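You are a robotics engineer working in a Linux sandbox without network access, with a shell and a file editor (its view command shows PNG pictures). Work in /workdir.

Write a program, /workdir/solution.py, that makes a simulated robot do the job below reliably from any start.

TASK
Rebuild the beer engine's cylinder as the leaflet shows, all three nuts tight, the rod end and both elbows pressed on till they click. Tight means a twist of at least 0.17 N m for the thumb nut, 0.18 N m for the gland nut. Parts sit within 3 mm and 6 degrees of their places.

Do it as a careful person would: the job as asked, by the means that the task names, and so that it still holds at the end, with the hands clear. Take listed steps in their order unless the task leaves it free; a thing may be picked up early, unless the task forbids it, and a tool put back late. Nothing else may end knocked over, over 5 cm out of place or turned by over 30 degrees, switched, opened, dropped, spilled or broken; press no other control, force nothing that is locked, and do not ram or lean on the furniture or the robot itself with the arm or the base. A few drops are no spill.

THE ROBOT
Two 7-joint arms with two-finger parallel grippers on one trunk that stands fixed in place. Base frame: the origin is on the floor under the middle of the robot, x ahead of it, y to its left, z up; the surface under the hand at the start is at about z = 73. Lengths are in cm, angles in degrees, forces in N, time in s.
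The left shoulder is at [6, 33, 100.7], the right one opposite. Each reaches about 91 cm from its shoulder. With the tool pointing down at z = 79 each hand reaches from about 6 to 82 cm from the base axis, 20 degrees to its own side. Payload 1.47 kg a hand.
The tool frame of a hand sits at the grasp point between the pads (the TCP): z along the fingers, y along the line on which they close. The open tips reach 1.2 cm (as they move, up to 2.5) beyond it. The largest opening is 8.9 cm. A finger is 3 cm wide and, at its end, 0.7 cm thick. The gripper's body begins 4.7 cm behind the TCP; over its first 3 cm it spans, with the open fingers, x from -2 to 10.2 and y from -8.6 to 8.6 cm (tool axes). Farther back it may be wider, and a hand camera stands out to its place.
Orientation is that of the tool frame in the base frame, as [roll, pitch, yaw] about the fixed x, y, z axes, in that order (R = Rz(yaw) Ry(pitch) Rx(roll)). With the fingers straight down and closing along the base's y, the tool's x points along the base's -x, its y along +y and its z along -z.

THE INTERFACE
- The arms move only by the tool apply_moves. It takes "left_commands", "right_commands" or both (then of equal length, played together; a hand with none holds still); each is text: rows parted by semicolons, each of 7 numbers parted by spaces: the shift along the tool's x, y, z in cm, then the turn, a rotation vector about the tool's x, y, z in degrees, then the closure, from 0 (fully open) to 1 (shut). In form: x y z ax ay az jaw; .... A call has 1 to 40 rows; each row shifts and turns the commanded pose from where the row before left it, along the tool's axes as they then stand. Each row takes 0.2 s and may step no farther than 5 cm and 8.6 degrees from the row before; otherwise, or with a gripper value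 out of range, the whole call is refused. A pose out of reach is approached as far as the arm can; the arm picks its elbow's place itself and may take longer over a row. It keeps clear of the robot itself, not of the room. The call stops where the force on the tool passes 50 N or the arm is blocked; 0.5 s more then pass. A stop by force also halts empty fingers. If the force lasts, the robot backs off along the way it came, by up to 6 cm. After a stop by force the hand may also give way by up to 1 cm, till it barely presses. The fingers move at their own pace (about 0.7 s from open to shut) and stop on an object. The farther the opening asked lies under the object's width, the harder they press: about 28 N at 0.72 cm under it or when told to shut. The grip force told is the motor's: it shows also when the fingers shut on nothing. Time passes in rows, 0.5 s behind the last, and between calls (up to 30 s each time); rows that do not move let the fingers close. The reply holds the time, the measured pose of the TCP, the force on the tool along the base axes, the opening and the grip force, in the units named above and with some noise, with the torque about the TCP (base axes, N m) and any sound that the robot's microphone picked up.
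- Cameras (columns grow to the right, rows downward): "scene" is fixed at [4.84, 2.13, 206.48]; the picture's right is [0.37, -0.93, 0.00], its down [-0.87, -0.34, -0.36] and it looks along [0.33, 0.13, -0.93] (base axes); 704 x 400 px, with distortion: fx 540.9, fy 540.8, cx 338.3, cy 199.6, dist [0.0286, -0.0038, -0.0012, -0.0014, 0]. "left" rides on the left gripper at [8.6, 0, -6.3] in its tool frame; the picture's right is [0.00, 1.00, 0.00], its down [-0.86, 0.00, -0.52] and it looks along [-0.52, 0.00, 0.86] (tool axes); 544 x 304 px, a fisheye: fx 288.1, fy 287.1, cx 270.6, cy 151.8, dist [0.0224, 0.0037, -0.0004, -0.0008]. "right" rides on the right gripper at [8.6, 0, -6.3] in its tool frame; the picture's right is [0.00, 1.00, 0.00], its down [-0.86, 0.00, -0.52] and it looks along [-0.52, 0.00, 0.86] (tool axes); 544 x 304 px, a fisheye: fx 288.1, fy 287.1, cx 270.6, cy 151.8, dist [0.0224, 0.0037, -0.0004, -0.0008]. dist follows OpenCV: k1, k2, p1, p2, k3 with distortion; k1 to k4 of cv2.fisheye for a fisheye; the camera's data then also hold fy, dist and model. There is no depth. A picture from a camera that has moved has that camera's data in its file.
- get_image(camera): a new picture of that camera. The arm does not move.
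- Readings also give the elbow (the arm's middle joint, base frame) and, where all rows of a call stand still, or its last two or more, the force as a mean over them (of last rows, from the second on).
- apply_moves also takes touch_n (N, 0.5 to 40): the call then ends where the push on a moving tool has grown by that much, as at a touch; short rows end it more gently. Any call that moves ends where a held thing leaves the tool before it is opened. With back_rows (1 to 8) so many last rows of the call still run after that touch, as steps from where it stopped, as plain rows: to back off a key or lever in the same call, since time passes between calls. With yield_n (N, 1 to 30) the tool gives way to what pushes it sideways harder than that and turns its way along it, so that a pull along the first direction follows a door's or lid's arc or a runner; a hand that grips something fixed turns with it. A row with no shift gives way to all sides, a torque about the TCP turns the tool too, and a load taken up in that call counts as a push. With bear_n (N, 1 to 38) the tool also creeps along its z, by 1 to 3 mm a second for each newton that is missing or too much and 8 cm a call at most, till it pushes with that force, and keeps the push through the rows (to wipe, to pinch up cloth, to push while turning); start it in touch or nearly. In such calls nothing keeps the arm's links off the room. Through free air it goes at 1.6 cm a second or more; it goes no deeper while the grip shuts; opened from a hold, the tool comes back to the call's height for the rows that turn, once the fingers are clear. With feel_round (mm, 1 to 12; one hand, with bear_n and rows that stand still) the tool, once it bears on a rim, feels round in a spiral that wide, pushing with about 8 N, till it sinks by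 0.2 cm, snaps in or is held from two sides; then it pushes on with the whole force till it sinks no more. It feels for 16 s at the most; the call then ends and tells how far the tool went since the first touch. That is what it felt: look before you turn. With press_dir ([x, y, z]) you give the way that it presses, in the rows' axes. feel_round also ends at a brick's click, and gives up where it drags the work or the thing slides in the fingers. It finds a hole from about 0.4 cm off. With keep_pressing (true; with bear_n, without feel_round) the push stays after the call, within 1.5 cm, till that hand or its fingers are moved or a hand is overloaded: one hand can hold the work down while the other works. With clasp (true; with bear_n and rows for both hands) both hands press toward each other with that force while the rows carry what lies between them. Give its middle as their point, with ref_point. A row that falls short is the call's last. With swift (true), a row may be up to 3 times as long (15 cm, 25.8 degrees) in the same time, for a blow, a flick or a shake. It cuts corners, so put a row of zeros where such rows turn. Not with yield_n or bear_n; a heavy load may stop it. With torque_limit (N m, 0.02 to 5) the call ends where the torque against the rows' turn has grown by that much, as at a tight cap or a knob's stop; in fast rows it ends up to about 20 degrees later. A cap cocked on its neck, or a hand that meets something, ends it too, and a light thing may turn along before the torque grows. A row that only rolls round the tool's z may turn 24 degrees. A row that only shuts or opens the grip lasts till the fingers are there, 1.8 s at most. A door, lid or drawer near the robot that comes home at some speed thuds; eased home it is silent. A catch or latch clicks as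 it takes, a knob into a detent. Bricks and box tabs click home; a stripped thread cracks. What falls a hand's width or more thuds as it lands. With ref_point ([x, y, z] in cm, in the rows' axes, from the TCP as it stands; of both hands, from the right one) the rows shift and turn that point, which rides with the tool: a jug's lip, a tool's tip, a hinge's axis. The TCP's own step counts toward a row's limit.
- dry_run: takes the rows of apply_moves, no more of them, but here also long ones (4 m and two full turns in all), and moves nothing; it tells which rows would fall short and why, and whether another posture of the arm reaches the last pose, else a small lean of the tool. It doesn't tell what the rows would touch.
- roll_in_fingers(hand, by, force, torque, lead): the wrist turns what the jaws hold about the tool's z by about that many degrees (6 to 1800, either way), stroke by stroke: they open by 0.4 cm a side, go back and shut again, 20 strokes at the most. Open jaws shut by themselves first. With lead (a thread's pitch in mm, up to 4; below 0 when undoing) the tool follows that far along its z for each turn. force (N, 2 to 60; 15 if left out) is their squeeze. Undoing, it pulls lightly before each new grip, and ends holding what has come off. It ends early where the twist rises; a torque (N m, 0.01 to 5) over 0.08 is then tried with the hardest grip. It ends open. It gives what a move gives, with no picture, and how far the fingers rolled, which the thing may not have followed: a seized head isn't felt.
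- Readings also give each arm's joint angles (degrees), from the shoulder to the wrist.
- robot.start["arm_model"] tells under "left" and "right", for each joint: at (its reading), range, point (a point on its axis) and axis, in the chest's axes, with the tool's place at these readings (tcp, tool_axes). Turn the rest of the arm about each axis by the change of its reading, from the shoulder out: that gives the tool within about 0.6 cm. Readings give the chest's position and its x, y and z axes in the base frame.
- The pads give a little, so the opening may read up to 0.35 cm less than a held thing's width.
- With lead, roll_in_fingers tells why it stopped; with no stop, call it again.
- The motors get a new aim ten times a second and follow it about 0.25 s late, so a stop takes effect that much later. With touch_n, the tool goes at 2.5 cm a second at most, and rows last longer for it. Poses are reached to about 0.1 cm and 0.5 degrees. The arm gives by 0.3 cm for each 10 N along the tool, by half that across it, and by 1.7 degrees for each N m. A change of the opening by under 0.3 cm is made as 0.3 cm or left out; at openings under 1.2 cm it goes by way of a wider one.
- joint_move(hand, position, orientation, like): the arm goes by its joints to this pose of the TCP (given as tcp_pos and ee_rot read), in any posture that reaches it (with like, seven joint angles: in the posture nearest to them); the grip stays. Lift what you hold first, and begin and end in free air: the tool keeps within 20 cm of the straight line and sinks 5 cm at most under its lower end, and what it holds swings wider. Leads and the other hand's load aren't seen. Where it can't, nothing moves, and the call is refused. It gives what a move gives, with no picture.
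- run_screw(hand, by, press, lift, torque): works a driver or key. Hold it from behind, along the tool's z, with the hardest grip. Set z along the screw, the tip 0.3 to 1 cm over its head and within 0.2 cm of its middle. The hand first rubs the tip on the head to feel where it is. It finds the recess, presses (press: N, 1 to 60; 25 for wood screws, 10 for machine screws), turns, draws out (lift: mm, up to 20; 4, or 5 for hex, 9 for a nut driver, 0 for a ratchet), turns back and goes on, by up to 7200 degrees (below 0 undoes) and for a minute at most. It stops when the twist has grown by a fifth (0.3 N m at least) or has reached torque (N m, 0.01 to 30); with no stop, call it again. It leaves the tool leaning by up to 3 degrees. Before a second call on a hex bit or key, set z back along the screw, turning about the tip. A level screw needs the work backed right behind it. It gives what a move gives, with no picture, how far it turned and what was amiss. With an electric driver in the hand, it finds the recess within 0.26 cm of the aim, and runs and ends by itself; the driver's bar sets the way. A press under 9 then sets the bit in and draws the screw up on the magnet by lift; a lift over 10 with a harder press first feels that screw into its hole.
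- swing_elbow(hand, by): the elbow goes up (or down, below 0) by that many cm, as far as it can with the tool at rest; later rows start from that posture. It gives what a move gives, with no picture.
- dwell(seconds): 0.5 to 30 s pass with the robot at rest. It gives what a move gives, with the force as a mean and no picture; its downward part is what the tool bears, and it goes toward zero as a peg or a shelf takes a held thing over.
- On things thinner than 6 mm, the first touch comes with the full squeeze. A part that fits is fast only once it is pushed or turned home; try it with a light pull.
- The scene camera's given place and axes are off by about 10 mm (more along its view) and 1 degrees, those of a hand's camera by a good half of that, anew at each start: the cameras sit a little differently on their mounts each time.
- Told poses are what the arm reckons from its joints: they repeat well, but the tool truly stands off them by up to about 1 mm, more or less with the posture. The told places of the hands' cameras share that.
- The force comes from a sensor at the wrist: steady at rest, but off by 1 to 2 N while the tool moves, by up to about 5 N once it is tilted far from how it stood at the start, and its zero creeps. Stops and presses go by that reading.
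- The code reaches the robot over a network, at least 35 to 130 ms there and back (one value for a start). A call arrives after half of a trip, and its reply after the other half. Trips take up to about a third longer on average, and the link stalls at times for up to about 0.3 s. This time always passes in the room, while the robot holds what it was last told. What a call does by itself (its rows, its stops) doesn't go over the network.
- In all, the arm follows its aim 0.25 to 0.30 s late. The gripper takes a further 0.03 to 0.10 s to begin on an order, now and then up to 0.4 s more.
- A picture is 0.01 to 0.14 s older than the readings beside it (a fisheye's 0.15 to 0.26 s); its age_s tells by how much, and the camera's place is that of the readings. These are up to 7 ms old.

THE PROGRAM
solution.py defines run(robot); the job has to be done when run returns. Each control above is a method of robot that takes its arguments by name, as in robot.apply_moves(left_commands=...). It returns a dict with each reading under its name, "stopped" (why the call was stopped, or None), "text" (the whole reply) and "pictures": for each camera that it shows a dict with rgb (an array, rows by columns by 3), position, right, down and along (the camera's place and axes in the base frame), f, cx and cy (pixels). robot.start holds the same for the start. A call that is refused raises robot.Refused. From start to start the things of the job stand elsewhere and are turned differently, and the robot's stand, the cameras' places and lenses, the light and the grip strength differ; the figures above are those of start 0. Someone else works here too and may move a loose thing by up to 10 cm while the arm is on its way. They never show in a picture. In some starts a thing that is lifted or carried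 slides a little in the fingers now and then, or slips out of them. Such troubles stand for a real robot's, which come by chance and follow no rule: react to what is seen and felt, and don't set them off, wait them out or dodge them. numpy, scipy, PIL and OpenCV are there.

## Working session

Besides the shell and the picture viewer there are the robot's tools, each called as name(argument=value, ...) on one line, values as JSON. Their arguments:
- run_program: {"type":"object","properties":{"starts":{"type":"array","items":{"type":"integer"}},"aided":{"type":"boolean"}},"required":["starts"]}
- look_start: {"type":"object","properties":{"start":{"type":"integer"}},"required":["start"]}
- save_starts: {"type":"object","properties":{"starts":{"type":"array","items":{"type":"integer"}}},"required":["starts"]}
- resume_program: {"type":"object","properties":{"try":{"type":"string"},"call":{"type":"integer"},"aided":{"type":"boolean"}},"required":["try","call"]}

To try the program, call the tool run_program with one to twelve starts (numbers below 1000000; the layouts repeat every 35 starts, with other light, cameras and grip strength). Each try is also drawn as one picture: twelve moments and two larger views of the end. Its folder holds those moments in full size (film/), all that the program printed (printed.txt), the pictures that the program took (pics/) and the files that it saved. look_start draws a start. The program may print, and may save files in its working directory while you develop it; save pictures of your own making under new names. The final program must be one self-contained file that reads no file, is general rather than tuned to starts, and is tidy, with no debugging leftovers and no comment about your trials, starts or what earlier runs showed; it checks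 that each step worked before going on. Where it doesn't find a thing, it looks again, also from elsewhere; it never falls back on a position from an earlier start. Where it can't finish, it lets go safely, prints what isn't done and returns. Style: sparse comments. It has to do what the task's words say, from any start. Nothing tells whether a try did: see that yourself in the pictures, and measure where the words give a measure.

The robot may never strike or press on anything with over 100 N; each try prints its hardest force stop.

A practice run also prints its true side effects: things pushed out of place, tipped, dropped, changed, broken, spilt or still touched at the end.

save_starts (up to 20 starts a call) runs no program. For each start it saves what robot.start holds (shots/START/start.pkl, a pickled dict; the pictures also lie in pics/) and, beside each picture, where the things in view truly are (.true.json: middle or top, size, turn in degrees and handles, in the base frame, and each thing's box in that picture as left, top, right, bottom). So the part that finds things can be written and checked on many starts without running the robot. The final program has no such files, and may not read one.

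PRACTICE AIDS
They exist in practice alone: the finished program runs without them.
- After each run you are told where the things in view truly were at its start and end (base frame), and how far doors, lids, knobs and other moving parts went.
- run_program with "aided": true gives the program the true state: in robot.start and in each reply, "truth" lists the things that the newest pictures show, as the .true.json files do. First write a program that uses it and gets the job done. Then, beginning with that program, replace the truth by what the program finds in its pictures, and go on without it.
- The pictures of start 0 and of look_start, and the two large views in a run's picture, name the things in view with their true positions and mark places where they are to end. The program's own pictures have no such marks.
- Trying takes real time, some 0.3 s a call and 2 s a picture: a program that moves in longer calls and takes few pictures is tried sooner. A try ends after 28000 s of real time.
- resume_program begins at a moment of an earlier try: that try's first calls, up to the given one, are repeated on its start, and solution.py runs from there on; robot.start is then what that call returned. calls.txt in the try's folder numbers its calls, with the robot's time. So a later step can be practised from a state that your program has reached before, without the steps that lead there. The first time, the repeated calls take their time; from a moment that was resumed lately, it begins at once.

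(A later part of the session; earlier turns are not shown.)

```bash
cd /workdir && cat src/h_grips.py src/i_plan.py src/k_nuts.py
```

```text
# ---------------------------------------------------------------- ways to hold the parts

class Grip:
    """The tool's pose in a part's frame: the pads close on point, with pad = (x, distance from the tips) on it."""

    def __init__(self, width, point, yaw=0.0, pitch=0.0, pad=(0.0, 0.0), cost=0.0, play=1.1):
        R = (tool_pose((0, 0, 0), yaw) @ spin(y=pitch))[:3, :3]
        self.pose = frame(point - R @ (pad[0], 0, tip_reach(width) - pad[1]), R)
        self.width, self.gap, self.slack = width, width + play, max(width + 0.6, 1.25)
        self.pitch, self.cost = pitch, cost

    @property
    def low(self):
        """The height of the fingers' lowest corner in the part's frame."""
        return carry(self.pose, (0, 0, tip_reach(self.width)))[2] - 1.5 * abs(self.pose[2, 0])


def tip_grip(width, low, pitch, yaw=0.0, cost=0.0):
    """A grip of something low, with the fingers' lowest corner at that height."""
    corner = -np.clip(pitch / 15, -1, 1) * (0.9 if abs(pitch) < 55 else 0.6)
    point = (low + (1.5 - abs(corner)) * math.sin(math.radians(abs(pitch)))) * UP
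    return Grip(width, point, yaw, pitch, (corner, 0), cost + abs(pitch) / 45 + 0.15 * (pitch < 0))


def wall_grip(side, pitch):
    """A pinch of a barrel seal's wall, one finger inside it; pitched, only the pads' corners reach down."""
    if pitch == 0:
        return Grip(0.95, np.array([0, 2.46 * side, 0.15]))
    return Grip(0.56, np.array([0, 2.66 * side, 0.12]), 0, pitch, (-1.45, 0), pitch / 45, 1.2)


def lying_grips(part, pose, cramped=False):
    """Grips across and along a part that lies in this pose; cramped adds narrow, shallow and off-centre ones."""
    balls, found = skin(part.solids, 0.15), []
    ways = [(0.12, 0, 1.1)] + [(lift, slide, 0.55) for lift in (0.12, 0.4, 0.64) for slide in (0, 0.9, -0.9) if cramped]
    for yaw in (0, 180, 90, 270):
        level = spin(z=-yaw - heading(pose[:3, 2])) @ frame(R=part.variants(pose)[0][:3, :3])
        P, r = carry(level, balls[:, :3]), balls[:, 3]
        sides = [side * P[:, 1] + r for side in (1, -1)]
        touch = np.mean([P[reach > reach.max() - 0.06].mean(0) for reach in sides], 0)
        width, ground = sides[0].max() + sides[1].max(), (P[:, 2] - r).min()
        for pitch, (lift, slide, play) in product((1, 12, -12, 25, -25, -35, 35, 45, 55), ways) if width < 7 else ():
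            slope, sense, height = math.tan(math.radians(abs(pitch))), np.sign(pitch), touch[2] - ground - lift
            aside = min(1.5, height * (1 / slope - slope) / 2) + slide
            if slide and not 0.3 - height * slope < aside < min(2.6, (height - 0.25) / slope):
                continue
            corner = np.array([touch[0] + sense * aside, (sides[0].max() - sides[1].max()) / 2, ground + lift])
            cost = abs(pitch) / 90 + 0.5 * (yaw % 180 > 0) + 1.5 * (lift - 0.12) + abs(slide) / 2 + (1.1 - play)
            grip = Grip(width, corner, 0, pitch, (-1.5 * sense, 0), cost, play)
            grip.pose = inv(level) @ grip.pose
            grip.pitch = between(grip.pose[:3, 2], -UP)
            found.append(grip)
    return found


def elbow_grips():
    """Lying, an elbow is held between spout and back, clear of its stem; standing, by the sides of its body."""
    found = []
    for side in (1, -1):
        up = turn((0, 0, 78 * side))[:, 0]
        for pitch in (55, 62, 70, 78, -25, -32, -40, -48):
            corner = 0.755 * side * np.cross(UP, up) - 0.78 * up + (0.72 + 3 * math.sin(math.radians(abs(pitch)))) * UP
            found.append(Grip(3.29, corner, heading(up) + 180 * (pitch < 0), pitch, (1.5 * np.sign(pitch), 0),
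                              0.3 * (pitch < 0) + max(pitch - 62, 0) / 30))
        for pitch in (63, 70):
            found.append(tip_grip(3.29, 1.25, pitch, 101 * side, 1.0))
            found[-1].pose[:3, 3] += turn((0, 0, 11 * side)) @ (-0.755, 0, 0)
    standing = (0, 10, -10, 20, -20, 30, -30, -34, -38, -42, 40, 50, 60, 66, 72)
    return found + [tip_grip(1.78, 1.3, pitch, yaw) for yaw in (0, 180) for pitch in standing]


def rod_end_grips(part):
    lying = [grip for grip in lying_grips(part, rests(part)[0]) if grip.width < 2 and grip.pitch < 90]
    for grip in lying:
        grip.cost = abs(grip.pitch - 50) / 60
    return lying + [tip_grip(1.88, 0.25, pitch) for pitch in PITCHES]


PITCHES = (0, 10, -10, 20, -20, 30, 40, 50)
WAISTS = {"inlet valve": (1.42, 1.8), "piston flap": (3.38, 0.12), "thumb nut": (2.43, 0.6),
          "rod seal": (1.76, 0.4), "gland nut": (3.36, 0.8)}
SQUEEZES = {"piston flap": 0.4, "rod seal": 0.45}


def grips(part):
    name = part.name
    if name in WAISTS:
        return [tip_grip(*WAISTS[name], pitch) for pitch in PITCHES]
    if name == "barrel seal":
        return [wall_grip(side, pitch) for side in (1, -1) for pitch in (0, 30, 40, 50, 58)]
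    if name == "barrel":
        return [Grip(5.38, 9.7 * UP, 0, p, (0, 1.3), abs(p) / 60, 1.6) for p in PITCHES + (-30, -40)]
    if name == "piston":
        return [Grip(1.0, z * UP, 0, p, (0, 1.4), abs(p) / 60 + (19 - z) / 10, 2.5)
                for z in (19, 16.5) for p in PITCHES + (-30, -40, 65)]
    if name == "top end":
        return [tip_grip(2.56, 2.6 - min(abs(pitch), 20) / 40, pitch, yaw, 0.4 * abs(math.sin(math.radians(yaw))))
                for yaw in range(0, 360, 30) for pitch in (0, 15, 30, 45)]
    return rod_end_grips(part) if name == "rod end" else elbow_grips()


class Seat:
    """Where a part goes, in the bottom end's frame.

    catches: heights above the seat at which the part meets an edge that it has to pass.
    release, rise: the heights above the seat at which it is let go and from which it is lowered.
    host: the thing that takes it, if not the bottom end. tight: whether it has to be pushed in.
    """

    def __init__(self, poses, catches=(), release=0.0, rise=None, host=None, tight=False, rolls=(0,), allows=None,
                 worth=None):
        self.poses, self.catches, self.release, self.host, self.tight = poses, catches, release, host, tight
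        self.rolls, self.allows = rolls, allows or (lambda grip: True)
        self.worth = np.zeros(len(poses)) if worth is None else worth
        self.rise = rise or max([release, *catches]) + 0.7


class Move:
    """A hand, a grip, the tool's pose for taking a part, and the part's pose on its seat."""

    def __init__(self, score, hand, grip, take, seat, end):
        self.score, self.hand, self.grip, self.take, self.seat, self.end = score, hand, grip, take, seat, end


# ---------------------------------------------------------------- choosing hand, grip and way

HOVER = 7.0
BARRED = -99.0


def above(T, by):
    return shift(z=by) @ T


class Planner(Cell):
    def rate(self, hand, ways, opening, balls):
        """Scores ways (lists of tool poses) by the arm's ease and by the room round the hand."""
        ways = np.array(ways)
        scores = np.full(len(ways), BARRED)
        tips = ways[..., 2, 3] + ways[..., 2, 2] * tip_reach(opening)
        lowest = (tips - 1.5 * abs(ways[..., 2, 0]) - opening / 2 * abs(ways[..., 2, 1])).min(1)
        near = balls[(np.linalg.norm(balls[:, :2] - ways[0, 0, :2, 3], axis=1) < 28) | (balls[:, 2] > BENCH + 8)]
        tried = np.flatnonzero((lowest > BENCH - 0.1) & (ways[:, 0, 2, 2] < 0.1))
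        tried = tried[hand.clearance(ways[tried, 0], opening, near) > 0.08]
        if not len(tried):
            return scores
        q, short = hand.chain.solve(ways[tried].reshape(-1, 4, 4))
        eases = hand.chain.ease(q, short).reshape(len(tried), -1).min(1)
        for i, ease, postures in zip(tried, eases, q.reshape(len(tried), -1, 7)):
            if ease > 0 and np.ptp(postures[:, 6]) < 200:
                room = hand.clearance(ways[i], opening, near, postures).min()
                if room > 0.08:
                    scores[i] = min(ease, 1) + 1.2 * min(room, 0.8) + 0.1 * min(room, 2) - abs(postures[0, 6]) / 1000
        return scores

    def takes(self, hand, part, grip, poses):
        """For each pose of the part, the score of taking it with this grip and the tool's best pose."""
        tools = np.array([part.variants(pose) for pose in poses]) @ grip.pose
        ways = [[T, T @ shift(z=-2), T @ shift(z=-4.5), T @ shift(z=-HOVER), above(T, 3)] for T in tools.reshape(-1, 4, 4)]
        scores = self.rate(hand, ways, grip.gap, self.balls([part])).reshape(len(poses), -1)
        return scores.max(1), tools[np.arange(len(poses)), scores.argmax(1)]

    def seats(self, hand, part, grip, seat):
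        """The score of seating the part with this grip, and the best of the seat's poses."""
        if not seat.allows(grip):
            return BARRED, None
        options = [(T, worth) for pose, worth in zip(seat.poses, seat.worth) if worth > BARRED / 2
                   for T in part.variants(pose)]
        heights = np.linspace(seat.release, seat.rise + 1, 2 + int((seat.rise - seat.release) / 2.5))
        ways = []
        for T, _ in options:
            T = hand.base @ T
            way = [above(T @ spin(z=roll) @ grip.pose, seat.release) for roll in seat.rolls]
            ways.append(way + [above(T @ grip.pose, z) for z in heights] + [way[0] @ shift(z=-HOVER)])
        scores = self.rate(hand, ways, grip.slack, self.balls([part])) + [worth for _, worth in options]
        return scores.max(), options[scores.argmax()][0]

    def choose(self, part, seat, more=()):
        """The best single move that brings the part to the seat."""
        best = None
        for grip in sorted([*grips(part), *more], key=lambda g: g.cost):
            if best is not None and best.score > 4.3 + seat.worth.max() - grip.cost:
                break
            for hand in self.workers if seat.allows(grip) else ():
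                taking, take = self.takes(hand, part, grip, [part.pose])
                if taking[0] > BARRED / 2:
                    seating, end = self.seats(hand, part, grip, seat)
                    score = taking[0] + seating - grip.cost
                    if score > (BARRED / 2 if best is None else best.score):
                        best = Move(score, hand, grip, take[0], seat, end)
        return best

    def ends(self, part, seat):
        """The hands and grips that can seat the part, with their scores."""
        found = [(hand, grip, self.seats(hand, part, grip, seat)[0] - grip.cost)
                 for grip in grips(part) for hand in self.workers]
        return [f for f in found if f[2] > BARRED / 2]

    def stopover(self, part, poses, ends, **how):
        """A seat among the poses, each worth what the best move onward from it scores."""
        worth = np.full(len(poses), BARRED)
        for hand, grip, score in ends:
            worth = np.maximum(worth, self.takes(hand, part, grip, [hand.base @ T for T in poses])[0] + score)
        return Seat(poses, worth=worth, **how) if worth.max() > BARRED / 2 else None

    def stand(self, part, seat):
        """An elbow's hole in the wooden block, where it stands to be gripped anew."""
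        block = inv(self.base.pose) @ self.block.pose
        poses = [block @ shift(0, y, BLOCK_TOP - STEM) @ spin(z=yaw)
                 for y in ((0,) if part.name == "inlet elbow" else (-6, 6)) for yaw in range(0, 360, 15)]
        return self.stopover(part, poses, self.ends(part, seat), catches=[STEM], release=0.6, host=self.block)

    def free_spots(self, part, count=4):
        """Empty places on the bench, in the bottom end's frame, that the arms reach with ease."""
        P = self.plan.P[::10, ::10].reshape(-1, 3)
        inside = cv2.distanceTransform(np.pad(self.top, 1), cv2.DIST_L2, 3)[1:-1, 1:-1][::10, ::10].ravel() * self.plan.cell
        balls = self.balls([part])[::3]
        room = cdist(P[:, :2], balls[:, :2]).min(1) - np.hypot(*part.skin[:, :2].T).max()
        far = np.array([np.linalg.norm(P[:, :2] - h.chain.shoulder[:2], axis=1) for h in self.workers])
        local = carry(inv(self.base.pose), P)
        score = np.minimum(room, 10) + np.minimum(inside, 10) / 2 - abs(far - 50).min(0) / 3 - np.maximum(far - 66, 0).max(0) / 2
        score[(room < 3.5) | (inside < 3 + np.hypot(*part.skin[:, :2].T).max()) | (local[:, 0] > 12)] = BARRED
        spots = []
        while len(spots) < count and score.max() > BARRED:
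            spots.append(shift(*local[score.argmax(), :2]))
            score[np.linalg.norm(P - P[score.argmax()], axis=1) < 12] = BARRED
        return spots

    def move_aside(self, part, ends):
        """A move to a free place on the bench from which one of the ends can go on."""
        more = lying_grips(part, part.pose, True) if abs(part.pose[2, 2]) < 0.6 else ()
        for spot in self.free_spots(part) if ends else ():
            rest = self.stopover(part, [spot @ T for T in rests(part, 30)], ends)
            move = rest and self.choose(part, rest, more)
            if move:
                return move
        return None

    def next_move(self, part, seat):
        """The move to the seat, or else to a place from which the seat can be reached."""
        if part.name.endswith("elbow") and part.pose[2, 2] < 0.9:
            seat = self.stand(part, seat)
        move = seat and (self.choose(part, seat) or self.move_aside(part, self.ends(part, seat)))
        if not move:
            raise Trouble(f"no grip for the {part.name}")
        return move

    def in_the_way(self, part):
        """Whether the part lies on a flat one, or could hardly be taken once the cylinder stands."""
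        for flat in self.parts:
            if flat is not part and flat.name in ("barrel seal", "piston flap") and part.centre[2] > flat.centre[2]:
                if cdist(part.balls()[:, :2], flat.pose[None, :2, 3]).min() < flat.solids[0].outline[0, 1] - 0.1:
                    return True
        if part.name in ("inlet valve", "barrel", "piston"):
            return False
        self.tower.pose = self.base.pose
        more = lying_grips(part, part.pose) if abs(part.pose[2, 2]) < 0.6 else []
        handy = any(self.takes(hand, part, grip, [part.pose])[0][0] > 0.9 for grip in grips(part) + more for hand in self.workers)
        self.tower.pose = None
        return not handy


# ---------------------------------------------------------------- turning nuts

TIGHT = 0.28


class Winder:
    """Turns the nut that a hand holds clockwise, in strokes about the nut's upright axis."""

    def __init__(self, move, goal, lead):
        self.hand, self.grip, self.span, self.lead = move.hand, move.grip, max(move.seat.rolls), lead
        self.axis = frame((goal @ self.hand.grip)[:3, 3])
        self.start = inv(self.axis) @ above(goal, self.hand.aim[2, 3] - goal[2, 3])
        self.roll = self.turned = 0.0

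    def pose(self, roll, turned):
        return self.axis @ shift(z=-min(self.lead * turned / 360, 0.6)) @ spin(z=-roll) @ self.start

    def twist(self):
        arm = self.hand.pose[:3, 3] - self.axis[:3, 3]
        return self.hand.reading("moment")[2] - self.hand.idle_twist + np.cross(arm / 100, self.hand.push)[2]

    def go_back(self):
        hand, slack = self.hand, self.grip.width + 0.7
        rolls = np.linspace(self.roll, -self.span, 2 + int((self.roll + self.span) / 22))[1:]
        back = hand.rows([self.pose(roll, self.turned) for roll in rolls], hand.aim, slack)
        hand.play([hand.row(opening=slack)] + back + [hand.row(opening=slack), hand.row()], swift=True)
        hand.check_hold()
        self.roll = -self.span

    def advance(self, by, **how):
        steps = np.linspace(0, by, 2 + int(by / 7.8))[1:]
        reply = self.hand.follow([self.pose(self.roll + a, self.turned + a) for a in steps], **how)
        gone = by + wrap(heading(self.pose(self.roll + by, 0)[:3, 1]) - heading(self.hand.pose[:3, 1])) * bool(reply["stopped"])
        self.roll, self.turned = self.roll + gone, self.turned + gone
        return reply

    def wind(self, most):
        """Turns until the nut is tight (True) or has gone that many degrees in all."""
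        wary = 0
        while self.turned < most:
            if self.roll > self.span - 3:
                self.go_back()
            if wary:
                self.advance(3, still=2)
                wary -= 1
            elif self.advance(self.span - self.roll, still=1, torque_limit=0.15)["stopped"]:
                wary = 8
            twist = self.twist()
            if twist > TIGHT:
                self.hand.play([self.hand.row()] * 2)
                if self.twist() > TIGHT - 0.05:
                    return True
            wary = max(wary, 5 * (twist > 0.13))
        return False

    def caught(self):
        """Whether the thread holds against a light pull."""
        hand = self.hand
        before = hand.push[2]
        hand.slide(0.25 * UP, still=2)
        holds = hand.push[2] < before - 3
        hand.slide(-0.25 * UP, still=1)
        return holds
```

```bash
cd /workdir && cat src/j_handle.py src/l_job.py
```

```text
# ---------------------------------------------------------------- taking and seating parts

ROD_TIP = [Lathe([(17.5, 0.5), (20.82, 0.5), (PISTON_TALL, 0.33)], rims=[(20.82, 0.5)])]
HARDEST = 40.0


class Handler(Planner):
    def screens(self, part):
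        return [(t.solids, t.pose) for t in self.things if t is not part and t.pose is not None and t.name != "barrel"
                and t is not self.leaflet and norm(t.centre - part.centre) < 16]

    def refit(self, part, shots):
        """Corrects a loose part's pose from near; False if it is not there."""
        pose = part.pose
        level = pose[2, 2] > 0.97 and abs(pose[2, 3] - BENCH) < 0.25
        if level:
            pose = frame((*pose[:2, 3], BENCH), swing(pose[:3, 2], UP) @ pose[:3, :3])
        spread = (0.4, 0.03, 0.2, 4) if level else (0.4, 0.08, 3, 6)
        if self.standing(part):
            spread = (0.1, 0.03, 1.5, 12)
        fit = judged_fit(shots, part, pose, spread, reaches=(9, 7, 5, 4, 3, 2, 2, 1.5), screens=self.screens(part))
        if fit.count < 15 or fit.merit < (0.15 if part.name == "barrel" else 0.3):
            return False
        part.pose = fit.pose
        return True

    def standing(self, part):
        return part.name.endswith("elbow") and part.pose[2, 2] > 0.9

    def close_on(self, hand, part, grip, take):
        """Goes from the hovering pose to take and closes; False if the part is not between the fingers."""
        hand.go(take @ shift(z=-3.5))
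        near = take @ shift(z=-0.6)
        reply = hand.follow(glide(hand.aim, near, step=0.4) + glide(near, take, step=0.15), still=1, touch_n=4)
        if not reply["stopped"] or hand.off(take)[0] < 0.25:
            hand.jaws(grip.width - SQUEEZES.get(part.name, 0.9))
            if max(-0.6, 0.2 - grip.width) < hand.opening - grip.width < 0.3 and hand.reading("grasp_force") > 1:
                hand.held, hand.grip, hand.clasp = part, inv(hand.pose) @ take @ inv(grip.pose), hand.opening
                hand.grip[1, 3] = inv(grip.pose)[1, 3]
                part.pose = None
                return True
            hand.jaws(grip.gap)
        hand.go(take @ shift(z=-HOVER))
        return False

    def grasp(self, part, move):
        """Looks at the part from near, closes on it and lifts it a little; False if that came to nothing."""
        hand, grip = move.hand, move.grip
        hand.other.park()
        hand.jaws(grip.gap)
        hand.travel(move.take @ shift(z=-HOVER))
        before = part.pose
        if not self.refit(part, [hand.shoot()]):
            self.seek([part])
            return False
        take = min((T @ grip.pose for T in part.variants(part.pose, 1)), key=lambda T: abs(T - move.take)[:3, :3].sum())
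        if norm(part.pose[:3, 3] - before[:3, 3]) > 0.8 or between(take[:3, 1], move.take[:3, 1]) > 10:
            return False
        if not self.close_on(hand, part, grip, take):
            return False
        hand.slide(3 * UP, still=1)
        hand.check_hold()
        return True

    def look_at_hold(self, hand, shot):
        """Corrects how the part sits in the fingers: it can slide and turn in the plane of the pads."""
        part, pads = hand.held, (tip_reach(hand.opening) - 0.7) * UP

        def held(x):
            return frame(pads + x[:3], turn((0, x[3], 0))) @ frame(-pads) @ hand.grip @ spin(z=x[4])

        view = inv(shot.place()) @ shot.tool
        sight = Sight(shot, part.solids, lambda x: view @ held(x), clear=part.name == "barrel")
        if part.name == "barrel":
            sight.image = glassy(shot)
        turning = 0 if part.round else 1
        kept = Fit([sight], np.zeros(5), (0.03, 0.02, 0.03, 0.5, 2 * turning), (4, 3, 2, 2, 1.5))
        slid = Fit([sight], np.zeros(5), (0.3, 0.02, 0.3, 6, 4 * turning), (10, 8, 6, 4, 3, 2, 2, 1.5))
        hand.grip = held((slid if slid.share > kept.share + 0.12 else kept).x)

    def look_at_seat(self, hand, shot, host):
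        """The bottom end's frame as this hand now finds it, shifted to suit the thing that takes the part."""
        held = [(hand.held.solids, shot.tool @ hand.grip)] if hand.held and hand.held.name != "barrel" else []
        base, reaches = hand.base, (4, 3, 2, 2, 1.5)
        fit = level_fit([shot], BOTTOM_END, base, (0.1, 0.1, 0.04, 0.2), reaches, screens=held + self.screens(self.base))
        if fit.count > 60 and fit.share > 0.35:
            base = fit.pose
        if host is not None:
            solids = ROD_TIP if host.name == "piston" else host.solids
            fit = level_fit([shot], solids, base @ inv(self.base.pose) @ host.pose, (0.1, 0.1, 0.02, 0.3 * (not host.round)),
                            reaches, screens=held + self.screens(host))
            if fit.count > 20 and fit.share > 0.35:
                base = fit.pose @ inv(host.pose) @ self.base.pose
        return base

    def lower(self, hand, goal, seat):
        """Lowers the part, slowly where it can catch, until it touches; gives the height left."""
        z, poses = hand.aim[2, 3] - goal[2, 3], []
        while z > seat.release - 0.12:
            z -= 0.1 if any(-0.15 < z - edge < 0.65 for edge in (*seat.catches, seat.release)) else 0.4
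            poses.append(above(goal, z))
        hand.follow(poses, still=2, touch_n=3)
        hand.check_hold()
        return hand.pose[2, 3] - goal[2, 3]

    def feel(self, hand, force=9):
        """Feels round for the hole on whose rim the part stands."""
        down = hand.pose[:3, :3].T @ -UP
        hand.play([hand.row()] * 2, bear_n=force, feel_round=3, press_dir=[round(float(v), 4) for v in down])
        hand.check_hold()

    def press(self, hand, home, limit=HARDEST, click=False):
        """Pushes straight down, giving way sideways, until the tool bears at the height home or it has clicked."""
        clicks = self.clicks
        for _ in range(50):
            push, left = hand.push, hand.pose[2, 3] - home
            if self.clicks > clicks or push[2] > limit or left < -0.35 or left < 0.1 and push[2] > 14 and not click:
                break
            step = min(np.clip(left, 0.2, 0.5), 0.025 * (limit + 4 - push[2]))
            if hand.slide((0.008 * push[0], 0.008 * push[1], -step), still=2)["stopped"]:
                break
        left = hand.pose[2, 3] - home
        hand.relax()
        return self.clicks > clicks if click else left < 0.2

    def bring(self, move):
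        """Carries the held part over its seat, aims it and lowers it past all catches; gives the tool's seated pose."""
        hand, seat = move.hand, move.seat
        for attempt in range(3):
            over = above(hand.base @ move.end @ inv(hand.grip), seat.rise + 1)
            if attempt:
                hand.slide((over[2, 3] - hand.aim[2, 3]) * UP, still=2)
            else:
                hand.travel(over)
            hand.check_hold()
            shot = hand.shoot()
            self.look_at_hold(hand, shot)
            goal = self.look_at_seat(hand, shot, seat.host) @ move.end @ inv(hand.grip)
            hand.settle(above(goal, seat.rise))
            hand.tare()
            if self.enter(hand, goal, seat):
                return goal
        raise Trouble(f"the {hand.held.name} does not go in")

    def enter(self, hand, goal, seat):
        inside = max(min(seat.catches, default=9) - 0.25, min(seat.release + 0.2, 0.4))
        for _ in range(len(seat.catches) + 1):
            height = self.lower(hand, goal, seat)
            if height < inside:
                return True
            if seat.tight and height < min(seat.catches) + 0.2:
                self.press(hand, goal[2, 3] + inside - 0.3, 22)
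            if hand.pose[2, 3] - goal[2, 3] > max(height - 0.2, inside):
                self.feel(hand, HARDEST - 4 if seat.tight else 9)
                hand.relax()
            if hand.pose[2, 3] - goal[2, 3] < inside:
                return True
            if hand.pose[2, 3] - goal[2, 3] > height - 0.15:
                return False
            goal[:2, 3] = hand.pose[:2, 3]
        return False

    def let_go(self, move):
        """Opens the fingers and backs off; the part is taken to be on its seat."""
        hand = move.hand
        hand.held.pose, hand.held = self.base.pose @ move.end, None
        hand.jaws(move.grip.slack)
        hand.slide(hand.pose[:3, 2] * -HOVER, 1, still=2)

    def deliver(self, part, seat):
        """Brings the part into its seat, by way of other places if need be; the hand still holds it."""
        for _ in range(9):
            move = self.next_move(part, seat)
            if self.grasp(part, move):
                goal = self.bring(move)
                if move.seat is seat:
                    return move, goal
                self.let_go(move)
        raise Trouble(f"the {part.name} could not be taken")

    def seated(self, hand, part, within=0.25):
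        """Looks whether the part sits as its pose says."""
        shot = hand.shoot()
        pose = self.look_at_seat(hand, shot, None) @ inv(self.base.pose) @ part.pose
        fit = judged_fit([shot], part, pose, (0.05, 0.4, 3, 6), reaches=(8, 6, 4, 3, 2, 2, 1.5), screens=self.screens(part))
        return fit

    def tamp(self, part, opening, top, click=False):
        """Presses a part home with the finger tips, which stand that far apart; top is the height of its upper face."""
        best = None
        pose = inv(self.base.pose) @ part.pose
        for hand in self.workers:
            for pitch in (0, 15, -15, 30, -34, 40, 50, 66):
                for yaw in (0,) if part.round else range(0, 360, 30):
                    grip = Grip(opening, top * UP, yaw, pitch, (-1.4 * np.sign(pitch), 0), abs(pitch) / 45, 0)
                    score, tool = self.takes(hand, part, grip, [hand.base @ pose])
                    if score[0] - grip.cost > (BARRED / 2 if best is None else best[0]):
                        best = score[0] - grip.cost, hand, tool[0]
        if best is None:
            raise Trouble(f"no way to press the {part.name}")
        _, hand, tool = best
        hand.other.park()
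        hand.jaws(opening)
        hand.travel(above(tool, 1.8) @ shift(z=-HOVER))
        tool = self.look_at_seat(hand, hand.shoot(), None) @ inv(hand.base) @ tool
        hand.go(above(tool, 1.8), 1)
        hand.tare()
        hand.go(tool, 0.15, still=2, touch_n=3)
        home = self.press(hand, tool[2, 3], click=click)
        hand.go(above(tool, 1.8))
        hand.go(above(tool, 1.8) @ shift(z=-HOVER), still=2)
        return hand, home


# ---------------------------------------------------------------- the job

FLOOR, BARREL_FOOT, UPPER_SEAL, TOP_FOOT = 3.2, 3.27, 14.4, 15.12
BARREL_TOP, TOP_FACE, BOSS, ROD_TOP = 15.05, 16.45, 19.5, 24.2


def seat_at(z, edges=(), x=0.0, y=0.0, **how):
    """A seat for a part's foot at height z; edges are the heights of its foot at which it can catch."""
    return Seat([shift(x, y, z)], [edge - z for edge in edges], **how)


class Job(Handler):
    def loose(self, name):
        """The part of that name that lies handiest."""
        parts = [p for p in self.parts if p.name == name and p.loose]
        return min(parts, key=lambda p: (p.centre[2] < BENCH + 1.2, norm(p.centre - self.base.centre)))

    def fitted(self, name):
        return next(p for p in self.parts if p.name == name and not p.loose)

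    def put(self, part, seat):
        move, goal = self.deliver(part, seat)
        if seat.tight:
            self.press(move.hand, goal[2, 3])
        self.let_go(move)
        self.seated(move.hand, part)

    def clear_the_way(self):
        for part in sorted(self.parts, key=lambda p: -p.centre[2]):
            for _ in range(3):
                move = self.in_the_way(part) and self.move_aside(part, [(h, g, -g.cost) for g in grips(part) for h in self.workers])
                if not move:
                    break
                if self.grasp(part, move):
                    self.bring(move)
                    self.let_go(move)
                    break

    def lower_seal(self, part):
        move, _ = self.deliver(part, seat_at(FLOOR, release=0.25))
        self.let_go(move)
        hand, _ = self.tamp(part, 5.05, 0.7)
        self.seated(hand, part)

    def valve(self, part):
        self.put(part, seat_at(1.8, [FLOOR], tight=True))

    def barrel(self, part):
        self.put(part, seat_at(BARREL_FOOT, [FLOOR + 0.7], tight=True))

    def piston(self, part):
        self.put(part, seat_at(FLOOR, [BARREL_TOP]))

    def flap(self, part):
        self.put(part, seat_at(6.0, [ROD_TOP], release=13.0, host=self.fitted("piston")))

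    def upper_seal(self, part):
        move, _ = self.deliver(part, seat_at(UPPER_SEAL, [BARREL_TOP + 0.15], rise=ROD_TOP + 0.5 - UPPER_SEAL))
        self.let_go(move)
        hand, _ = self.tamp(part, 5.05, 0.7)
        self.seated(hand, part)

    def top_end(self, part):
        move, goal = self.deliver(part, seat_at(TOP_FOOT, [ROD_TOP, TIE_TOP]))
        self.lower(move.hand, goal, move.seat)
        self.press(move.hand, goal[2, 3], 25)
        self.let_go(move)
        self.seated(move.hand, part)

    def nut_seat(self, y, z):
        return seat_at(z, [TIE_TOP], y=y, rolls=(0, -42, -21, 21, 42), allows=lambda grip: abs(grip.pitch) <= 30)

    def start_thread(self, move, goal, lead):
        for _ in range(3):
            winder = Winder(move, goal, lead)
            move.hand.slide(-0.08 * UP)
            winder.wind(400)
            if winder.caught():
                return winder
            move.hand.follow(glide(move.hand.aim, winder.pose(0, winder.turned)))
            self.press(move.hand, move.hand.pose[2, 3] - 0.5, 8)
        raise Trouble(f"the {move.hand.held.name} does not catch its thread")

    def thumb_nut(self, part, y, most):
        move, goal = self.deliver(part, self.nut_seat(y, 17.05))
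        tight = self.start_thread(move, goal, 0.1).wind(most)
        move.end = shift(z=-0.55) @ move.end
        self.let_go(move)
        self.seated(move.hand, part)
        return tight

    def first_nut(self, part):
        self.thumb_nut(part, TIE_APART, 1800)

    def second_nut(self, part):
        self.thumb_nut(part, -TIE_APART, 3400)

    def tighten(self, part):
        """Takes a thumb nut on its rod again and turns it tight; gives how far it still went."""
        pose = inv(self.base.pose) @ part.pose
        move = self.choose(part, self.nut_seat(pose[1, 3], pose[2, 3]))
        if move is None:
            raise Trouble("no grip for a thumb nut")
        hand = move.hand
        hand.other.park()
        hand.jaws(move.grip.gap)
        hand.travel(hand.base @ move.end @ move.grip.pose @ shift(z=-HOVER))
        take = self.look_at_seat(hand, hand.shoot(), None) @ move.end @ move.grip.pose
        hand.tare()
        if not self.close_on(hand, part, move.grip, take):
            raise Trouble("a thumb nut is not on its rod")
        winder = Winder(move, take, 0.03)
        tight = winder.wind(2600)
        self.let_go(move)
        if not tight:
            raise Trouble("a thumb nut does not come tight")
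        return winder.turned

    def tighten_both(self):
        nuts = sorted((p for p in self.parts if p.name == "thumb nut"), key=lambda p: -carry(inv(self.base.pose), p.centre)[1])
        for k in range(6):
            if self.tighten(nuts[k % 2]) < 30:
                return
        raise Trouble("the thumb nuts keep turning")

    def rod_seal(self, part):
        move, goal = self.deliver(part, seat_at(BOSS - 0.4, [ROD_TOP], host=self.fitted("piston"), tight=True))
        move.hand.jaws(move.grip.width - 0.9)
        self.press(move.hand, goal[2, 3], 30)
        self.let_go(move)
        self.seated(move.hand, part)

    def gland_nut(self, part):
        seat = seat_at(18.9, [ROD_TOP - 1.5], host=self.fitted("piston"), rolls=(0, -70, -35, 35, 70), rise=5.9)
        move, goal = self.deliver(part, seat)
        self.press(move.hand, goal[2, 3], 25)
        tight = self.start_thread(move, goal, 0.15).wind(3000)
        move.end = shift(z=-0.5) @ move.end
        self.let_go(move)
        self.seated(move.hand, part)

    def click_on(self, part, seat, top):
        clicks = self.clicks
        move, goal = self.deliver(part, seat)
        if self.clicks == clicks:
            self.press(move.hand, goal[2, 3], click=True)
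        self.let_go(move)
        hand = move.hand
        if self.clicks == clicks:
            hand, _ = self.tamp(part, 0, top, click=True)
        self.seated(hand, part)

    def elbow(self, part, x, face, host=None):
        seat = seat_at(face - STEM, [face], x=x, host=host, tight=True, allows=lambda grip: grip.low > STEM + 0.1)
        self.click_on(part, seat, 3.29)

    def outlet_elbow(self, part):
        self.elbow(part, OUTLET_X, TOP_FACE, self.fitted("top end"))

    def inlet_elbow(self, part):
        self.elbow(part, INLET_X, SEAT)

    def rod_end(self, part):
        self.click_on(part, seat_at(ROD_TOP - 1.2, [ROD_TOP], host=self.fitted("piston"), tight=True), 3.6)

    def steps(self):
        return [("barrel seal", self.lower_seal), ("inlet valve", self.valve), ("barrel", self.barrel),
                ("piston", self.piston), ("piston flap", self.flap), ("barrel seal", self.upper_seal),
                ("top end", self.top_end), ("thumb nut", self.first_nut), ("thumb nut", self.second_nut),
                (None, self.tighten_both), ("rod seal", self.rod_seal), ("gland nut", self.gland_nut),
                ("inlet elbow", self.inlet_elbow), ("outlet elbow", self.outlet_elbow), ("rod end", self.rod_end)]

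    def do(self, name, step):
        if name is None:
            return step()
        part = self.loose(name)
        step(part)
        part.loose = False
```

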